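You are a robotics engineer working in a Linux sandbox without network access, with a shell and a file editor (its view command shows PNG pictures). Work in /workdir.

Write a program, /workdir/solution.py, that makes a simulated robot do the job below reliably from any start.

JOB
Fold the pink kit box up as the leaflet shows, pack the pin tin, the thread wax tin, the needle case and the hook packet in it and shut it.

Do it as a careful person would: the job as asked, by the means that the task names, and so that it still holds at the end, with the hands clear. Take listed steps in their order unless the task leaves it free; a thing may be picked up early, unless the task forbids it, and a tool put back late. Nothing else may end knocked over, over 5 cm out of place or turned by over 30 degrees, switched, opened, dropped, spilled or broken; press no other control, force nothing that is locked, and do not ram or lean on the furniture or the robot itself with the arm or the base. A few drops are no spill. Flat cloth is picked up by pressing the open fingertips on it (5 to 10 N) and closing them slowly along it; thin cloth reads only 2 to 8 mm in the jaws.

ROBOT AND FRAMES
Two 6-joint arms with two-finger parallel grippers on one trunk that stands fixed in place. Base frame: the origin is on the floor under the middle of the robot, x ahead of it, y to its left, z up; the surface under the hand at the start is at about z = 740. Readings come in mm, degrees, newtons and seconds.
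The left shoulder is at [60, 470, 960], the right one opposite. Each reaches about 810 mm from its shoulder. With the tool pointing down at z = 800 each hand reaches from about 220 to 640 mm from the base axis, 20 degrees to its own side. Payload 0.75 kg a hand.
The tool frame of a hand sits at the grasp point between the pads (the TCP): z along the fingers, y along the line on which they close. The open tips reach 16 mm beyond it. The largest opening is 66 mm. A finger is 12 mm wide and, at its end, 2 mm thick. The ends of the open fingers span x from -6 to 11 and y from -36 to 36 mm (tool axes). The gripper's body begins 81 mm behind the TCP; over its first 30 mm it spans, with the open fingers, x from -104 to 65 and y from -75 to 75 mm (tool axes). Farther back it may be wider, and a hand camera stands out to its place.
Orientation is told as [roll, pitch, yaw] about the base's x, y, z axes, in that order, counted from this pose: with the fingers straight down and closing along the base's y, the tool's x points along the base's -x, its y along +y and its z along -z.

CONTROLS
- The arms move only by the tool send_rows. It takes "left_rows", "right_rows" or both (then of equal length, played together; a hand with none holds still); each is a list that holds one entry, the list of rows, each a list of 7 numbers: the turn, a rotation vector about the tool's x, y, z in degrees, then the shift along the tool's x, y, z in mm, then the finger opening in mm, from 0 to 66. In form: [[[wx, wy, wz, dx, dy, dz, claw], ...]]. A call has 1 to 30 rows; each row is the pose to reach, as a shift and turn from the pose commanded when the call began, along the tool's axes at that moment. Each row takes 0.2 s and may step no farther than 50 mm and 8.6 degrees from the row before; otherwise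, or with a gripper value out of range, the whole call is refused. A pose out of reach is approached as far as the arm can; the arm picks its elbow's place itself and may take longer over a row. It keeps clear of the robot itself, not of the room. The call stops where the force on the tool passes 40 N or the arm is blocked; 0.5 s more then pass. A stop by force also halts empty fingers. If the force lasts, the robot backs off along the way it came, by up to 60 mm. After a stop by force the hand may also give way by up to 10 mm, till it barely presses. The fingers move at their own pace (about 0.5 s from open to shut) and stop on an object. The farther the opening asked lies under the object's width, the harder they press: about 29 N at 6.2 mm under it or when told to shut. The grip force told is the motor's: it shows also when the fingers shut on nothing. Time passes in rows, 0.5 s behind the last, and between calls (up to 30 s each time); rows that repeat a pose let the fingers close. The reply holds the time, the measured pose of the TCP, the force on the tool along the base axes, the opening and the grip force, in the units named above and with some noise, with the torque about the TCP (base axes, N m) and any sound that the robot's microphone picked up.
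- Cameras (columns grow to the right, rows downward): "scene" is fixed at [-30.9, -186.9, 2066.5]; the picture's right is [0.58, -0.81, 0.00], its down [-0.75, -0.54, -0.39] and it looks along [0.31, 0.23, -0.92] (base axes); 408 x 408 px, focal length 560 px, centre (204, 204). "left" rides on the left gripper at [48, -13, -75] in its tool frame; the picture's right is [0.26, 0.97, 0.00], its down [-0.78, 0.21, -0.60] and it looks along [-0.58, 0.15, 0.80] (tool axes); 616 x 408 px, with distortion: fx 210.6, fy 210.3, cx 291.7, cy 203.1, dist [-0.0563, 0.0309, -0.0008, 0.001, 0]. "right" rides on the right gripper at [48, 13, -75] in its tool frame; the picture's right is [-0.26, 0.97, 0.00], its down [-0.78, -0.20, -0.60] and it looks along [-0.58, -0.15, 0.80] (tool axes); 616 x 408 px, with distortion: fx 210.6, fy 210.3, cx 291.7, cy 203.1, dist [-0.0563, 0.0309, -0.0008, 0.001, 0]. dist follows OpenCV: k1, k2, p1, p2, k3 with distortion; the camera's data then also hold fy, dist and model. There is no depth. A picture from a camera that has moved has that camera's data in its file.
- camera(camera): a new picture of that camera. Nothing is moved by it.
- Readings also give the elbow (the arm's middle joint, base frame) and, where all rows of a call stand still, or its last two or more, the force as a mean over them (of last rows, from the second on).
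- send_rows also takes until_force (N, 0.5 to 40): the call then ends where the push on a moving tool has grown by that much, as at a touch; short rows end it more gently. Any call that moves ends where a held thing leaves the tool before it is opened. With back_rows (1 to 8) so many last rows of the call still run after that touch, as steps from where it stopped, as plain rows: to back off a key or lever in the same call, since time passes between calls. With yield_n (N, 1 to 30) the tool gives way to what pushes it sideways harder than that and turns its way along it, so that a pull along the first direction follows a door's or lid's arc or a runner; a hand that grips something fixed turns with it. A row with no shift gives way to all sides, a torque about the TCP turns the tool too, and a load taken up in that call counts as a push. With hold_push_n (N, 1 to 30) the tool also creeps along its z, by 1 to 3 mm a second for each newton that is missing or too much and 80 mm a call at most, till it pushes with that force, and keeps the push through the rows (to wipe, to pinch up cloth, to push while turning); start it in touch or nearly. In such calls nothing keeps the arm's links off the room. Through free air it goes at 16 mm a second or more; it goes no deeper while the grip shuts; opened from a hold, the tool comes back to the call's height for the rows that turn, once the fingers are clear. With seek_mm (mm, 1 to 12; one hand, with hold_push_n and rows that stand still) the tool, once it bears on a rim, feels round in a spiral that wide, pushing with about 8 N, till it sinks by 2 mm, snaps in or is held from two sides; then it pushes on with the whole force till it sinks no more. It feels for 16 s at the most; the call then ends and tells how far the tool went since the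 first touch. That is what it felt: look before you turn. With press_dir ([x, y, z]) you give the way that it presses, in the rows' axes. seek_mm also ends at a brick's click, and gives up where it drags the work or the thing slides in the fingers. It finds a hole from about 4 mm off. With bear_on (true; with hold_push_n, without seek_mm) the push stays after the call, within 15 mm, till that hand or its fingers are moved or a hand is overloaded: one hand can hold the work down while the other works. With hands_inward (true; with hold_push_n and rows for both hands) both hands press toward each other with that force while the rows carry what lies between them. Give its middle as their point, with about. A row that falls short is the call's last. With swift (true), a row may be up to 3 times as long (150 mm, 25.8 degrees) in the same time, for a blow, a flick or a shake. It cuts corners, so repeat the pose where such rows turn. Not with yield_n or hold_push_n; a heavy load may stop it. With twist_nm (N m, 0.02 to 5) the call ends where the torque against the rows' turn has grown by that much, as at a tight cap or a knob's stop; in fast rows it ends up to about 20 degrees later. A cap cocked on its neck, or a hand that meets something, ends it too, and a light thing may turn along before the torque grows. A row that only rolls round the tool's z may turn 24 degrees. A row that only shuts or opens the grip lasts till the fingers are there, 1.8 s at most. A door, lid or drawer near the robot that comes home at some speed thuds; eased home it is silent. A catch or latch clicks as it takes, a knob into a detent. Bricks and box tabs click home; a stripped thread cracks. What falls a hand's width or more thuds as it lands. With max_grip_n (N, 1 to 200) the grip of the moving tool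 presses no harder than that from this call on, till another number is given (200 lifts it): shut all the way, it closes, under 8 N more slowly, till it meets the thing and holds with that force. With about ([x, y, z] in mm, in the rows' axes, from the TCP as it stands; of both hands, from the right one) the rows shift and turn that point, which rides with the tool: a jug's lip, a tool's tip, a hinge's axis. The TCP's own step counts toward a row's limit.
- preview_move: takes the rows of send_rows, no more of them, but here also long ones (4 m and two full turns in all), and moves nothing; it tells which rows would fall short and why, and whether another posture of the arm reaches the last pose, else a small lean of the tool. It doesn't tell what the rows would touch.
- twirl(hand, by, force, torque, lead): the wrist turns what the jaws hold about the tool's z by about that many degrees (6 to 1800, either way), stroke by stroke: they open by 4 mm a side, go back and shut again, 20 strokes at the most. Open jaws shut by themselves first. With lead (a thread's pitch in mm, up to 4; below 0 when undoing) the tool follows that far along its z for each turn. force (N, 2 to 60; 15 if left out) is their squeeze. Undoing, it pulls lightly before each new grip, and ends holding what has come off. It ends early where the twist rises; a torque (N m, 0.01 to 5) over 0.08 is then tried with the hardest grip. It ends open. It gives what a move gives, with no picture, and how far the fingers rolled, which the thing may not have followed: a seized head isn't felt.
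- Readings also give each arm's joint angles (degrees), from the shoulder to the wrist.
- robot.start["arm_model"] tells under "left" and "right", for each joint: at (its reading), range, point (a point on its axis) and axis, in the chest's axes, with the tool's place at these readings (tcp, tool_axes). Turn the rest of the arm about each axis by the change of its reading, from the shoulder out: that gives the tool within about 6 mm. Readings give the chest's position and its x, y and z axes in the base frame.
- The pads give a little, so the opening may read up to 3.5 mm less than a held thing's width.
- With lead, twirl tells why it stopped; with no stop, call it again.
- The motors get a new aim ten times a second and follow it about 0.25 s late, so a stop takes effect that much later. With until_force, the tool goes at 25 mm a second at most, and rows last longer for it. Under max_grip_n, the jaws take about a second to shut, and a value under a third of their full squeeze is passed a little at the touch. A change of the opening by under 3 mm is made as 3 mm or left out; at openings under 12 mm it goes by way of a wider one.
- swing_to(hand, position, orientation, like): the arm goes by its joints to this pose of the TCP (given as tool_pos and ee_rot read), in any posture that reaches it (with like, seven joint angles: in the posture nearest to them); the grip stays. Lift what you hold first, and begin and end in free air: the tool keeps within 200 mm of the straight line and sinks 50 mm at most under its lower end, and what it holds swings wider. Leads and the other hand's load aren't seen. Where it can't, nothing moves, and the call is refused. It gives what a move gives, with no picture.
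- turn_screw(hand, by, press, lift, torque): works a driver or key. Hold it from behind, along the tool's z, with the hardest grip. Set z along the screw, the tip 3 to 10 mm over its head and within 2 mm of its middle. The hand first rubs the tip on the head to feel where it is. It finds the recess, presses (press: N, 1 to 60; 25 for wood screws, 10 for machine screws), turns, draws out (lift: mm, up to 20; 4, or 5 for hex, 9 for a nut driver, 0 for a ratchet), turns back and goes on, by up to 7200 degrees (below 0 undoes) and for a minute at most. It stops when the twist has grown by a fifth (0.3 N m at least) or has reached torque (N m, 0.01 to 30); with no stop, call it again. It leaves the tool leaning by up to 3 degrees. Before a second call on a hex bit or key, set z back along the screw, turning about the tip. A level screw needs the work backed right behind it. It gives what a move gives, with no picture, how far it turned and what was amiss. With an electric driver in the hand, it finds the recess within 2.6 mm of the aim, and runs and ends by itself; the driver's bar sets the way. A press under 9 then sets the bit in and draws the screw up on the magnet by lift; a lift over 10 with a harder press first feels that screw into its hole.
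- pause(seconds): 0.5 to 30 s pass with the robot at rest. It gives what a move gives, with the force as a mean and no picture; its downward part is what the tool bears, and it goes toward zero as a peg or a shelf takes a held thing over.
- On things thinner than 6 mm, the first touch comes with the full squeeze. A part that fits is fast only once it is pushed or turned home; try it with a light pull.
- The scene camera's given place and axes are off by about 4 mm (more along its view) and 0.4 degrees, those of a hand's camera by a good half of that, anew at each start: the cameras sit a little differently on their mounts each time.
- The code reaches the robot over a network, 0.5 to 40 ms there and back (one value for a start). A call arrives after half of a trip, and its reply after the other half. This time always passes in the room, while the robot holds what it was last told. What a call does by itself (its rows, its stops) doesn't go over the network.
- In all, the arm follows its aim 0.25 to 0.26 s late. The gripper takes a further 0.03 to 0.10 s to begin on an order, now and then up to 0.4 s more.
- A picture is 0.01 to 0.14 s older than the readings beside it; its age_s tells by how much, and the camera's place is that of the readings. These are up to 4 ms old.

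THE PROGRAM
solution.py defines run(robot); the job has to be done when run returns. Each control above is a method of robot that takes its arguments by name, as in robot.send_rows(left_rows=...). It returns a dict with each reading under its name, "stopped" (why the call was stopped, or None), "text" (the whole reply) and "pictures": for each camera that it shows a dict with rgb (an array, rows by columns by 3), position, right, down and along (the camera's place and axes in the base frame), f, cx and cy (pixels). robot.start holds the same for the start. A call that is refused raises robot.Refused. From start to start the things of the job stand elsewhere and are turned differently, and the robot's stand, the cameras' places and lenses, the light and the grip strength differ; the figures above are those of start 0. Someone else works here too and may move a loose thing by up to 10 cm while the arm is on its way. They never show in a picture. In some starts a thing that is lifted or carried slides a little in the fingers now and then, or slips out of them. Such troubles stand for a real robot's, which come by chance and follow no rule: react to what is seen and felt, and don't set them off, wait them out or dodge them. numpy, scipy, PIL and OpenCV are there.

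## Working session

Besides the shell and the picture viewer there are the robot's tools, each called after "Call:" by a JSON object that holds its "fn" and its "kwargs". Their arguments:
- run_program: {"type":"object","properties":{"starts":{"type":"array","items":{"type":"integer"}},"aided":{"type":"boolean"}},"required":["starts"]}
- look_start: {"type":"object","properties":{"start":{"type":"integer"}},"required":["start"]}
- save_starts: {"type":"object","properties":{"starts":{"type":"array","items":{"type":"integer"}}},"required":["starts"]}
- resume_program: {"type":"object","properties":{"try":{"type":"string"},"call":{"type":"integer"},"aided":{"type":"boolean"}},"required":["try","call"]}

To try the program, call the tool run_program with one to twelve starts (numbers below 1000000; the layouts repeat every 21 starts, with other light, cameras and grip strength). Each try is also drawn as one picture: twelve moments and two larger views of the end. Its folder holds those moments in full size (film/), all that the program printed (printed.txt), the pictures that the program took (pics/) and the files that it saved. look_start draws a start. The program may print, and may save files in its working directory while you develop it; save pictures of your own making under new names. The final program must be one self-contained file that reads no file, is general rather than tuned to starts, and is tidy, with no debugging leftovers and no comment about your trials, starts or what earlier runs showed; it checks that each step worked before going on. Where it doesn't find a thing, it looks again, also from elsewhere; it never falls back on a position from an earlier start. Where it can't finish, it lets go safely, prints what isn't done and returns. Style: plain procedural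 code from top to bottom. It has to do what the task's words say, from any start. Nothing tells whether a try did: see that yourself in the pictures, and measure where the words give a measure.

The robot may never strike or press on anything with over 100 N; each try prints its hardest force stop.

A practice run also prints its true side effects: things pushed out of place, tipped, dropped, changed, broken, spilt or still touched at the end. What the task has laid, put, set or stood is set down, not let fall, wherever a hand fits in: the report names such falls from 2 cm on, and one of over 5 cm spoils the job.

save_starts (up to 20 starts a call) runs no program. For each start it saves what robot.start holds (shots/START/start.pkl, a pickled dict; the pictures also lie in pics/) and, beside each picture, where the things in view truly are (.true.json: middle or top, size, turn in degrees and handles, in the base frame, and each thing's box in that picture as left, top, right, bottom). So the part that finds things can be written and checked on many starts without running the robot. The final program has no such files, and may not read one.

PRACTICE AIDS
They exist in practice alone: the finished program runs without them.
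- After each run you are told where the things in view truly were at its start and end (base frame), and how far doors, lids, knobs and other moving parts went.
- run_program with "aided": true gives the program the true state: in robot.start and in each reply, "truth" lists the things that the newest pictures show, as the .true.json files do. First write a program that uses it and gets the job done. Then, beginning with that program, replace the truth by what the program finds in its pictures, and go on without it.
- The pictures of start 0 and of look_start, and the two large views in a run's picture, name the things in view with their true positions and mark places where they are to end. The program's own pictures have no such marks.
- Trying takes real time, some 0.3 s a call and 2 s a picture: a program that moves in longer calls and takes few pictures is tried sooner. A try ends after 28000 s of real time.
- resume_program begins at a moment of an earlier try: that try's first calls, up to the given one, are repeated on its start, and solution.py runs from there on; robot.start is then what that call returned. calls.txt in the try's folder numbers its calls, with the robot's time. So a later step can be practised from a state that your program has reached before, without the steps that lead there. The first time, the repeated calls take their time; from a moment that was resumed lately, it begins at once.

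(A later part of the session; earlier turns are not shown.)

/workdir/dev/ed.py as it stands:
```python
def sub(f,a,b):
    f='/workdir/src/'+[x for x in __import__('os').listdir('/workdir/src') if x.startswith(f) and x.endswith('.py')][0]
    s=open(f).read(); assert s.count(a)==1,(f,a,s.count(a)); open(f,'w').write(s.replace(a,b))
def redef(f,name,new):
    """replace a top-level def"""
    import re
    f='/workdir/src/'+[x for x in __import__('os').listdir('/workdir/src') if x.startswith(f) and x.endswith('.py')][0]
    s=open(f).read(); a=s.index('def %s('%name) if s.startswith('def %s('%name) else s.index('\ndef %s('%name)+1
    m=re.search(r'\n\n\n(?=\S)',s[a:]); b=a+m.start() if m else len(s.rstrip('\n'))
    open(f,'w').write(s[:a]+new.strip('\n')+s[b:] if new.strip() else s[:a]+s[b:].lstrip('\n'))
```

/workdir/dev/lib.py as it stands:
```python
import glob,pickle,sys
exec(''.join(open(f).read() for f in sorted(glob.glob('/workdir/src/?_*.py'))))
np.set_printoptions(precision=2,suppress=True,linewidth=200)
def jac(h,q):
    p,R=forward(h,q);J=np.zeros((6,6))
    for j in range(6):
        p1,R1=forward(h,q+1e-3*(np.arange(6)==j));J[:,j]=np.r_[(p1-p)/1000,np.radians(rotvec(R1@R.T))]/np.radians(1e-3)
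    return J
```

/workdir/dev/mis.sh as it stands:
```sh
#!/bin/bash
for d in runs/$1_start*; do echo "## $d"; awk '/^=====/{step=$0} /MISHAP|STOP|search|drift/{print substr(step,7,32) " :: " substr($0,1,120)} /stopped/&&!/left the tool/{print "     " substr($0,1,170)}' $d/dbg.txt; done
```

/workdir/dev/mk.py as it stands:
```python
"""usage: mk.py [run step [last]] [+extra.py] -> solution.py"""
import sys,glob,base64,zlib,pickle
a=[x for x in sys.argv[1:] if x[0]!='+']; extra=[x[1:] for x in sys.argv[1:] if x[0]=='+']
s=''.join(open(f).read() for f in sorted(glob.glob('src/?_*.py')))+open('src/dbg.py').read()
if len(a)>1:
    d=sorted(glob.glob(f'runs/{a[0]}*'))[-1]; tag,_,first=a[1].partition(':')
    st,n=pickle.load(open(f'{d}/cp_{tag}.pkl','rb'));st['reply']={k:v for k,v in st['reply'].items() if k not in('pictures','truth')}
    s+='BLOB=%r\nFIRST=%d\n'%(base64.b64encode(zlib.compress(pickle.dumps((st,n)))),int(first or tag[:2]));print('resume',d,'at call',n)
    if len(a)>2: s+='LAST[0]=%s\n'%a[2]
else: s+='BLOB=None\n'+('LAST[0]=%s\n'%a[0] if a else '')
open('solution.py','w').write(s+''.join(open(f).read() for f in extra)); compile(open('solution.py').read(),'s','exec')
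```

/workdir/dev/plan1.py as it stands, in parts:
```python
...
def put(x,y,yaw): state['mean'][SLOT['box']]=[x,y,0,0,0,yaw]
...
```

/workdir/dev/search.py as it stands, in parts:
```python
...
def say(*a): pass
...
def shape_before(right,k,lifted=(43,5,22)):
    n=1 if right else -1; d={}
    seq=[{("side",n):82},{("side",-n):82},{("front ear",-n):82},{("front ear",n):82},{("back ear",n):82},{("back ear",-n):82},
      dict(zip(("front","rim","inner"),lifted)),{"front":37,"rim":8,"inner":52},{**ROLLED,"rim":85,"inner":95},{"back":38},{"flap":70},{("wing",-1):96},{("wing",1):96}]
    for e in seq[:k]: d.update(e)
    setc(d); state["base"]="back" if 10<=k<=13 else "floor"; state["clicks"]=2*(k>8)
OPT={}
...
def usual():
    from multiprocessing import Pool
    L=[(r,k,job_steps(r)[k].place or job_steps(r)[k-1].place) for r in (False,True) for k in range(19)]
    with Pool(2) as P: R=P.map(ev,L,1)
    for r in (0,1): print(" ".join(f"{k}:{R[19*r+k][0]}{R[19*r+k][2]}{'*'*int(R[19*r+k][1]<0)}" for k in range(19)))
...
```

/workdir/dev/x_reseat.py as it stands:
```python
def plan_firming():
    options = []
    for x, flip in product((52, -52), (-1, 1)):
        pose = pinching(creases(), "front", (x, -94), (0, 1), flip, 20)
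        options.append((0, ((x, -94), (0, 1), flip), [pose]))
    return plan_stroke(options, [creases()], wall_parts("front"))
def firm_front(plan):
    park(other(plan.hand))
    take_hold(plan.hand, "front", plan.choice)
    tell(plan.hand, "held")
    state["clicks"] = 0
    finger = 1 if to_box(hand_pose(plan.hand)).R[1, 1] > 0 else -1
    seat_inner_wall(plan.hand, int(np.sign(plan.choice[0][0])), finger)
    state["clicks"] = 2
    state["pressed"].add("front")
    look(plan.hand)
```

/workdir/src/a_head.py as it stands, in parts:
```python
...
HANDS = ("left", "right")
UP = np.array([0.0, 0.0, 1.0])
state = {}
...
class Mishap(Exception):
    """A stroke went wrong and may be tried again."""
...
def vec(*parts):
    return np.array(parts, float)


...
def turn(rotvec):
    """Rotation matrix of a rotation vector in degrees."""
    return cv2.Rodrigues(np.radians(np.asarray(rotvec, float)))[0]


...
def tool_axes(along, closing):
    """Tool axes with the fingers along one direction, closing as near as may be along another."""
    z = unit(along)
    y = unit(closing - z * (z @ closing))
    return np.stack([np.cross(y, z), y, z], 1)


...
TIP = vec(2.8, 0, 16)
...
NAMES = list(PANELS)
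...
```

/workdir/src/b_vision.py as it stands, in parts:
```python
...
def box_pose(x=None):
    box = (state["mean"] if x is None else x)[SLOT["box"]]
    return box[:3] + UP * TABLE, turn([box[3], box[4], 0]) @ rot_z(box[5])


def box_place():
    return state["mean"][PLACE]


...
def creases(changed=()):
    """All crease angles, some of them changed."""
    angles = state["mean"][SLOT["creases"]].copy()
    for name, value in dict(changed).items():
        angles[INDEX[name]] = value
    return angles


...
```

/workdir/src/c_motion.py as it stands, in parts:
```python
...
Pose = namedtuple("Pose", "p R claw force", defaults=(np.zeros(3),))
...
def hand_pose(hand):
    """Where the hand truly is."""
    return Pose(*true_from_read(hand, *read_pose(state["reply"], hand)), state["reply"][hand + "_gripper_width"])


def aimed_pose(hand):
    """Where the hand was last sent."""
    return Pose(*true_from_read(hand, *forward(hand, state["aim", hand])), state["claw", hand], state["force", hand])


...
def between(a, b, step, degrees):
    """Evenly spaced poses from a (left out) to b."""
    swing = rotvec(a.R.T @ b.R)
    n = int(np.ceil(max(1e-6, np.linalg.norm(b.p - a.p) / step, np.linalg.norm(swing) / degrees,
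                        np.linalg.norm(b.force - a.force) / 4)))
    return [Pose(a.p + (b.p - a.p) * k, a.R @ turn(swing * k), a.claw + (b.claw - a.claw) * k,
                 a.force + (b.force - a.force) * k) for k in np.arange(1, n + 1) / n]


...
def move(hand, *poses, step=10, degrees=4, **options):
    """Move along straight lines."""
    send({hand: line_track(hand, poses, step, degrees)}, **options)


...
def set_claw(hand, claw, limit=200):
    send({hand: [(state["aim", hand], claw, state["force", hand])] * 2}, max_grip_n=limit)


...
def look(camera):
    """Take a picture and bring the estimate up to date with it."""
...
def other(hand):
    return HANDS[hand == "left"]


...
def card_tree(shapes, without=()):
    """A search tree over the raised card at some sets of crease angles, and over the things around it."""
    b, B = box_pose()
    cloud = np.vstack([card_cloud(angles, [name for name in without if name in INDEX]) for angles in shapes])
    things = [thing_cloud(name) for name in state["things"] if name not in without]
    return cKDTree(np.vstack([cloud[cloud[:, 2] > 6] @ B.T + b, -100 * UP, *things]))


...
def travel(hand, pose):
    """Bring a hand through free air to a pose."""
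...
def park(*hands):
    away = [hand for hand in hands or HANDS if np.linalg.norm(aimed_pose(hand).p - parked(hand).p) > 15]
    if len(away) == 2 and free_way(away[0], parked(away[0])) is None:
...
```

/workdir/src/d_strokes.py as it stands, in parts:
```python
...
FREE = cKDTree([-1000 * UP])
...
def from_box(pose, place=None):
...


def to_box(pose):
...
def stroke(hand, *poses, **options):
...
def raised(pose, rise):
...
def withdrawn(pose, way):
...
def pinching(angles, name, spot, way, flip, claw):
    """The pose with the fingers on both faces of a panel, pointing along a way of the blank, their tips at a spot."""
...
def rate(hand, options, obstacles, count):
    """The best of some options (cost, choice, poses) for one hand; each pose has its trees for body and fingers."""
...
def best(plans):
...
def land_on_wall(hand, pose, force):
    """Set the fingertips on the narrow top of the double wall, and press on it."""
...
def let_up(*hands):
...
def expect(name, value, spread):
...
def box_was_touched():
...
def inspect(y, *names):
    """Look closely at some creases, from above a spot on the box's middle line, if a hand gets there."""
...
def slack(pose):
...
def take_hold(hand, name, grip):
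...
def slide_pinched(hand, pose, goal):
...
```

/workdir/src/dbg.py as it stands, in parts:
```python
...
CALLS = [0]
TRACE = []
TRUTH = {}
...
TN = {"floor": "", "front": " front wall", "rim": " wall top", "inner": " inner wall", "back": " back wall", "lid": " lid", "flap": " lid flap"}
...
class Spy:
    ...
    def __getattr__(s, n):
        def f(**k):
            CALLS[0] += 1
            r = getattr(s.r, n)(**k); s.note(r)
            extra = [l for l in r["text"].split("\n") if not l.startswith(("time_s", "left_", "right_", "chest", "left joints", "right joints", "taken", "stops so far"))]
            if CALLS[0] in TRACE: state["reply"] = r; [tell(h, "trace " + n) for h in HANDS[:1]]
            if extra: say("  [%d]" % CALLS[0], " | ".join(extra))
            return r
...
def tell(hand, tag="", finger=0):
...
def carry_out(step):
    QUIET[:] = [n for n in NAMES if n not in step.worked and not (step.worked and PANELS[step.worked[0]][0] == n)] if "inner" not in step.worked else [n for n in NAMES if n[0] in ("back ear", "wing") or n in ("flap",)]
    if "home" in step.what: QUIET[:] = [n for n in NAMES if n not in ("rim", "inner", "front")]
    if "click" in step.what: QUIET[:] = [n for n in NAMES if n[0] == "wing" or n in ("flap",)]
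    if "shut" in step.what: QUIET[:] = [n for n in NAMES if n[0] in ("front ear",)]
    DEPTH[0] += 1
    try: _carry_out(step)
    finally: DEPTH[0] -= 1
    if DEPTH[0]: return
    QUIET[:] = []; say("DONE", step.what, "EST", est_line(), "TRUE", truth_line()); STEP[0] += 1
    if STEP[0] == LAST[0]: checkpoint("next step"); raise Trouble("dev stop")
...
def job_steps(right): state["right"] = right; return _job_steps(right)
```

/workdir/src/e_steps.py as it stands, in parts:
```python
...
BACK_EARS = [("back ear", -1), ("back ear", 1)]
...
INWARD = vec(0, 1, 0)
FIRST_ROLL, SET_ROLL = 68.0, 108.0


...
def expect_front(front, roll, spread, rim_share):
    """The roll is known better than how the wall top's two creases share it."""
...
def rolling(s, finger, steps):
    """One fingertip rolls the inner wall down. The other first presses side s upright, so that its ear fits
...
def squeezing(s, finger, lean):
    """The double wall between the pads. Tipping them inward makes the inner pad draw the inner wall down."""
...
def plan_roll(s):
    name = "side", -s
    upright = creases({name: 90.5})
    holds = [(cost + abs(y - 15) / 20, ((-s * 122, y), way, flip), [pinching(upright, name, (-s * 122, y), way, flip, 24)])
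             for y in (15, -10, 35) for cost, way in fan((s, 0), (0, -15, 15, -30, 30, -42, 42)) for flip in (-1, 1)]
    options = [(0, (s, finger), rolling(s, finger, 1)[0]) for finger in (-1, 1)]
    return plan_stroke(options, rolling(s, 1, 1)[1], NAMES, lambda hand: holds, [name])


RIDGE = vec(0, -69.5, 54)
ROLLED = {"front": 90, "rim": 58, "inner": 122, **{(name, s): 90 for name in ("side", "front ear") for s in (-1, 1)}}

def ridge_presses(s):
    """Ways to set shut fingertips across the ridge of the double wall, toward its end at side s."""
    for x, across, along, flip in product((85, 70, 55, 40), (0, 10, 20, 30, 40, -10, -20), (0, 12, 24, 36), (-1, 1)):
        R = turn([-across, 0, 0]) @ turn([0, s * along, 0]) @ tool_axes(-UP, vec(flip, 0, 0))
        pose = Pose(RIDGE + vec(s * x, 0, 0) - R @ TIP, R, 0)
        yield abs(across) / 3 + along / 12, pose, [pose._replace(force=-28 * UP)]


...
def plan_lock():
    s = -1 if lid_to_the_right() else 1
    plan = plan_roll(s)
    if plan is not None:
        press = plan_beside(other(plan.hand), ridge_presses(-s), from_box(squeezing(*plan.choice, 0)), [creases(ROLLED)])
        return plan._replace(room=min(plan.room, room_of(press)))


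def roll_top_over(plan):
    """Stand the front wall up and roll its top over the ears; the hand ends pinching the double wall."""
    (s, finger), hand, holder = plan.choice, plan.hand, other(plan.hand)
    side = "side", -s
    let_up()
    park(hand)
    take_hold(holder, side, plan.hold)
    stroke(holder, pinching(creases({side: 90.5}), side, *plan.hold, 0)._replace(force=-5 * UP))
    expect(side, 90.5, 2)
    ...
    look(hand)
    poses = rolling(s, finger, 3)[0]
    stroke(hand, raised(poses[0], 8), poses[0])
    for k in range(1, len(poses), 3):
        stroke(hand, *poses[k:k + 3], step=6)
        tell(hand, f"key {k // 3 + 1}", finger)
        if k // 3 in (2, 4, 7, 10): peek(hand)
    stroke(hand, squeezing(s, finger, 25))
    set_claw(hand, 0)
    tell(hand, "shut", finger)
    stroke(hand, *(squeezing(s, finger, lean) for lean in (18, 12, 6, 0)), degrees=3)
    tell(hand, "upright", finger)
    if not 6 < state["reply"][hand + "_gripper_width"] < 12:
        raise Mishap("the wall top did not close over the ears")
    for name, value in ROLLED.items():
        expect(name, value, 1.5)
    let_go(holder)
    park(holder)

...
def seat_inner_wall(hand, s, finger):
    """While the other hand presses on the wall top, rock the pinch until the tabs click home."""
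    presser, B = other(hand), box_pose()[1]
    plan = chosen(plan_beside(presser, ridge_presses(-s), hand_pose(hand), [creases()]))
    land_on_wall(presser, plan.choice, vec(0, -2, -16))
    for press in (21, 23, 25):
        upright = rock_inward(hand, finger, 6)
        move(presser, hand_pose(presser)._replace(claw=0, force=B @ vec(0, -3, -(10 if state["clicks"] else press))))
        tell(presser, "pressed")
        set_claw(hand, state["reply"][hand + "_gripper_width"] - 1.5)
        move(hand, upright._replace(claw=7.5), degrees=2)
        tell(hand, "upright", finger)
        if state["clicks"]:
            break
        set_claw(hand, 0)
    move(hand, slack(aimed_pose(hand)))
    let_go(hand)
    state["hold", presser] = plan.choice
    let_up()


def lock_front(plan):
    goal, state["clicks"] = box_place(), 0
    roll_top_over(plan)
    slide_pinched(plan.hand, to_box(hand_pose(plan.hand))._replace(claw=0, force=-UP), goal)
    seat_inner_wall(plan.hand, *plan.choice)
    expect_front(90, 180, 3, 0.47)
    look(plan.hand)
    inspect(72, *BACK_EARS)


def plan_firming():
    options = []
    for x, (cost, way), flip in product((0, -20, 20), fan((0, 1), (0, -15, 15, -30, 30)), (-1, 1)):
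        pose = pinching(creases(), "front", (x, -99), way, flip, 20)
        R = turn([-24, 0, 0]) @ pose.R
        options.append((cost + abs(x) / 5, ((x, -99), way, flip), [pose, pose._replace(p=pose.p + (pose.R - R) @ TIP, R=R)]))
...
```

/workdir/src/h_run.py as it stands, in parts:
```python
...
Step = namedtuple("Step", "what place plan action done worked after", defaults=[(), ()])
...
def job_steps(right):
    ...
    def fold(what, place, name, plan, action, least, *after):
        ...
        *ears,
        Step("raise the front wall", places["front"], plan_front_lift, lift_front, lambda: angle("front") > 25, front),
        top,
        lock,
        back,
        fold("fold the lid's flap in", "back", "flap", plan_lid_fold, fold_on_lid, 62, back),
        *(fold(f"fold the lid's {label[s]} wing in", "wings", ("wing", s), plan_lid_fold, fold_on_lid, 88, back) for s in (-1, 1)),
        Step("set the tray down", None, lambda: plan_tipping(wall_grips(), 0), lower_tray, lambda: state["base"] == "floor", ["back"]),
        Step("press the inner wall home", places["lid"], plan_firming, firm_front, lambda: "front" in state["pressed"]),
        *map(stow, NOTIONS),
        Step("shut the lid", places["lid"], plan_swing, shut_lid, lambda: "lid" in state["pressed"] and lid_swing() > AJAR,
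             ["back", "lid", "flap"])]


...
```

```bash
cd /workdir; cat > /tmp/e.py <<'E'
exec(open('/workdir/dev/ed.py').read())
redef('e_','plan_firming','''
def plan_firming():
    tree = card_tree([creases()])
    return best(plan for hand in HANDS for plan in rate(hand, ridge_presses(vec(0, -20, 20)), [(tree, FREE)], 1))
''')
redef('e_','firm_front','''
def firm_front(plan):
    """Press the inner wall right down in its slots, from where each pinch on the wall lifts it a little."""
    park(other(plan.hand))
    land_on_wall(plan.hand, plan.choice, -12 * UP)
    for press in (20, 24, 28):
        move(plan.hand, aimed_pose(plan.hand)._replace(force=-press * UP))
        tell(plan.hand, f"pressed {press}")
    state["hold", plan.hand] = plan.choice
    state["pressed"].add("front")
    let_up()
''')
redef('e_','ridge_presses','''
def ridge_presses(xs):
    """Ways to set shut fingertips across the ridge of the double wall, at some places along it."""
    for x, across, along, flip in product(xs, (0, 10, 20, 30, 40, -10, -20), (0, 12, 24, 36), (-1, 1)):
        R = turn([-across, 0, 0]) @ turn([0, np.copysign(along, x), 0]) @ tool_axes(-UP, vec(flip, 0, 0))
        pose = Pose(RIDGE + vec(x, 0, 0) - R @ TIP, R, 0)
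        yield abs(across) / 3 + along / 12, pose, [pose._replace(force=-28 * UP)]
''')
sub('e_','RIDGE = vec(0, -69.5, 54)','RIDGE, RIDGE_END = vec(0, -69.5, 54), vec(85, 70, 55, 40)')
sub('e_','ridge_presses(-s), from_box','ridge_presses(-s * RIDGE_END), from_box')
sub('e_','ridge_presses(-s), hand_pose','ridge_presses(-s * RIDGE_END), hand_pose')
sub('e_','for y in (15, -10, 35) for','for y in (15, -10, 25) for')
redef('e_','roll_top_over','''
def hold_side(plan):
    """Pinch a side wall, set it upright and hold the box down by it."""
    holder, side = other(plan.hand), ("side", -plan.choice[0])
    let_up()
    park(plan.hand)
    take_hold(holder, side, plan.hold)
    stroke(holder, pinching(creases({side: 90.5}), side, *plan.hold, 0)._replace(force=-5 * UP))
    expect(side, 90.5, 2)
    box_was_touched()
    look(holder)


def roll_top_over(hand, s, finger):
    """Stand the front wall up and roll its top over the ears; the hand ends pinching the double wall."""
    poses, holder = rolling(s, finger, 3)[0], other(hand)
    stroke(hand, raised(poses[0], 8), poses[0])
    for k in range(1, len(poses), 3):
        stroke(hand, *poses[k:k + 3], step=6)
        tell(hand, f"key {k // 3 + 1}", finger)
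    stroke(hand, squeezing(s, finger, 25))
    set_claw(hand, 0)
    tell(hand, "shut", finger)
    stroke(hand, *(squeezing(s, finger, lean) for lean in (18, 12, 6, 0)), degrees=3)
    tell(hand, "upright", finger)
    if not 6 < state["reply"][hand + "_gripper_width"] < 15:
        raise Mishap("the wall top did not close over the ears")
    for name, value in ROLLED.items():
        expect(name, value, 1.5)
    set_claw(holder, 24)
    clear = slack(aimed_pose(holder))
    move(holder, withdrawn(clear._replace(p=clear.p - box_pose()[1] @ INWARD * 10), 20), withdrawn(clear, 60), step=7)
    park(holder)
''')
redef('e_','lock_front','''
def lock_front(plan):
    hand, goal, state["clicks"] = plan.hand, box_place(), 0
    hold_side(plan)
    travel(hand, from_box(raised(rolling(*plan.choice, 1)[0][0], 45)))
    look(hand)
    try:
        roll_top_over(hand, *plan.choice)
        slide_pinched(hand, to_box(hand_pose(hand))._replace(claw=0, force=-UP), goal)
        seat_inner_wall(hand, *plan.choice)
    finally:
        expect_front(*(LOCKED if state["clicks"] else SPRUNG))
    look(hand)
    inspect(72, *BACK_EARS)
''')
sub('e_','FIRST_ROLL, SET_ROLL = 68.0, 108.0','FIRST_ROLL, SET_ROLL = 68.0, 108.0\nLOCKED, SPRUNG = (90, 180, 3, 0.47), (53, 110, 4, 0.28)')
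sub('d_','''    set_claw(hand, 0)
    if not 0.3 <''','''    set_claw(hand, 0)
    state["pressed"].discard(name)
    if not 0.3 <''')
sub('h_','''    return [
        fold(f"fold the {label[near]} side up"''','''    firm = Step("press the inner wall home", None, plan_firming, firm_front, lambda: "front" in state["pressed"])
    return [
        fold(f"fold the {label[near]} side up"''')
sub('h_','''        lock,
        back,''','''        lock,
        firm,
        back,''')
sub('h_','''        Step("press the inner wall home", places["lid"], plan_firming, firm_front, lambda: "front" in state["pressed"]),''','''        firm._replace(place=places["lid"]),''')
sub('dbg','''            if CALLS[0] in TRACE''','''            for t in r.get("truth") or []:
                if "now" in t:
                    old = SEEN.get(t["name"], t["now"]); SEEN[t["name"]] = t["now"]
                    if abs(t["now"] - old) > 6 and any("pink kit box" + TN[q] == t["name"] for q in WATCH): say(f"KNOCK [{CALLS[0]}] {t['name'][13:]} {old} -> {t['now']}")
            if CALLS[0] in TRACE''')
sub('dbg','TRACE = []','TRACE = []; SEEN = {}; WATCH = []')
sub('dbg','''    DEPTH[0] += 1
''','''    DEPTH[0] += 1
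    WATCH[:] = [n for n in NAMES[1:] if n not in step.worked and not (n[0] == "side" and "ear" in step.what) and not (n[0] in ("side", "front ear") and "click" in step.what) and not (n[0] == "wing" and "shut" in step.what) and not (n == "rim" and "home" in step.what) and not (n == "inner" and "home" in step.what)]
''')
E
python3 /tmp/e.py; sed -i 's/MISHAP|STOP|search|drift/MISHAP|STOP|search|KNOCK/' dev/mis.sh
cat > dev/search.py.new <<'E'
E
rm dev/search.py.new
python3 - <<'E'
s=open('/workdir/dev/search.py').read()
s=s.replace('''{**ROLLED,"rim":85,"inner":95},{"back":38}''','''{**ROLLED,"rim":85,"inner":95},{},{"back":41}''').replace('10<=k<=13','11<=k<=14').replace('range(19)','range(21)').replace('19*r','21*r')
open('/workdir/dev/search.py','w').write(s)
E
cat > /tmp/t.py <<'E'
exec(open('/workdir/dev/search.py').read())
usual()
for r in (False,True):
    put(*job_steps(r)[8].place); shape_before(r,8); p=plan_lock(); print(p.room,p.hold)
    shape_before(r,9); p=plan_firming(); print(p.room,p.worth,p.hand,p.choice.p+p.choice.R@TIP,p.choice.R[:,2])
    put(*job_steps(r)[16].place); shape_before(r,15); p=plan_firming(); print(p.room,p.worth,p.hand,p.choice.p+p.choice.R@TIP,p.choice.R[:,2])
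E
cat dev/plan1.py; OMP_NUM_THREADS=1 python3 /tmp/t.py
```

```text
exec(open('/workdir/dev/lib.py').read())
import time
class Rb: pass
r=Rb(); r.start=pickle.load(open('/workdir/shots/9/start.pkl','rb')); begin(r)
def put(x,y,yaw): state['mean'][SLOT['box']]=[x,y,0,0,0,yaw]
def setc(d): state['mean'][SLOT['creases']]=0; state['mean'][SLOT['creases']]=creases(d)
def show(p):
    if p is None: return '-'
    h='' if p.hold is None else ' hold '+str(p.hold) if not isinstance(p.hold, Pose) else ' hold %s l%.0f'%((p.hold.p+p.hold.R@TIP)[:2].round().astype(int),np.degrees(np.arccos(-p.hold.R[2,2])))
    return '%.0f/%.0f %s %s%s'%(p.worth,p.room,p.hand[0],p.choice,h)
def extent():
    b,B=box_pose(); c=card_cloud(creases())@B.T+b; return c.min(0)[:2].round().astype(int),c.max(0)[:2].round().astype(int)
0:15r 1:19r 2:25r 3:24r 4:18r 5:23r 6:24r 7:25r 8:20r 9:25r 10:14l 11:17l 12:25l 13:20r 14:25r 15:25l 16:25l 17:25l 18:25l 19:23l 20:25r
0:25l 1:15r 2:14l 3:15l 4:19r 5:12r 6:24l 7:10l 8:15l 9:25l 10:24r 11:14r 12:25l 13:20r 14:25r 15:25l 16:25l 17:25l 18:25l 19:23l 20:25r
20.401123335633883 ((-122, 25), array([ 0.97, -0.26]), -1)
25 25.0 right [  0.  -69.5  54. ] [ 0.  0. -1.]
25 25.0 left [  0.  -69.5  54. ] [ 0.  0. -1.]
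15.155446381780393 ((122, 15), array([-1.,  0.]), 1)
25 25.0 left [  0.  -69.5  54. ] [ 0.  0. -1.]
25 25.0 left [  0.  -69.5  54. ] [ 0.  0. -1.]
```

```bash
cd /workdir; python3 dev/mk.py; OMP_NUM_THREADS=1 timeout 500 python3 dev/mock.py 12 v 2>&1 | tail -12 | cut -c1-150
```

```text
    ~~~^^^^^^^^
  File "solution.py", line 2331, in run
  File "solution.py", line 2210, in run
  File "solution.py", line 2041, in get_bearings
  File "solution.py", line 856, in swing
  File "solution.py", line 779, in send
  File "solution.py", line 791, in play
  File "solution.py", line 2244, in f
  File "/workdir/dev/mock.py", line 10, in send_rows
    r=dict(s.r); r['text']=''; r['stopped']=None; stack=[f.function for f in inspect.stack(0)]
                                                                             ^^^^^^^^^^^^^
AttributeError: 'function' object has no attribute 'stack'
```

```bash
cd /workdir; sed -i 's/\binspect(/examine(/g' src/?_*.py; python3 dev/mk.py; OMP_NUM_THREADS=1 timeout 500 python3 dev/mock.py 12 v 2>&1 | tail -22 | cut -c1-150
```

```text
PLAN 25/25 r (('side', 1), ((112, -25), array([-1., 0.]), 1))
PLAN 7/14 l ('front', ((-30, -88), array([0.5, 0.9]), 1))
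MISHAP the back wall jams on an ear
===== fold the back wall up 3
===== fold the left back ear in 0
PLAN 25/25 r (('side', 1), ((112, -25), array([-1., 0.]), 1))
PLAN 25/25 r ((-124, 104), array([1., 0.]), -1) hold [0 230] l0
===== fold the right back ear in 0
PLAN 26/21 r ((124, 104), array([-1. , 0.3]), -1) hold [0 230] l0
PLAN 25/25 r (('side', 1), ((112, -25), array([-1., 0.]), 1))
PLAN 7/14 l ('front', ((-30, -88), array([0.5, 0.9]), 1))
MISHAP the back wall jams on an ear
===== fold the back wall up 4
===== fold the left back ear in 0
PLAN 25/25 r (('side', 1), ((112, -25), array([-1., 0.]), 1))
PLAN 25/25 r ((-124, 104), array([1., 0.]), -1) hold [0 230] l0
===== fold the right back ear in 0
PLAN 26/21 r ((124, 104), array([-1. , 0.3]), -1) hold [0 230] l0
PLAN 25/25 r (('side', 1), ((112, -25), array([-1., 0.]), 1))
PLAN 7/14 l ('front', ((-30, -88), array([0.5, 0.9]), 1))
MISHAP the back wall jams on an ear
 [505] 885.3999999999986
```

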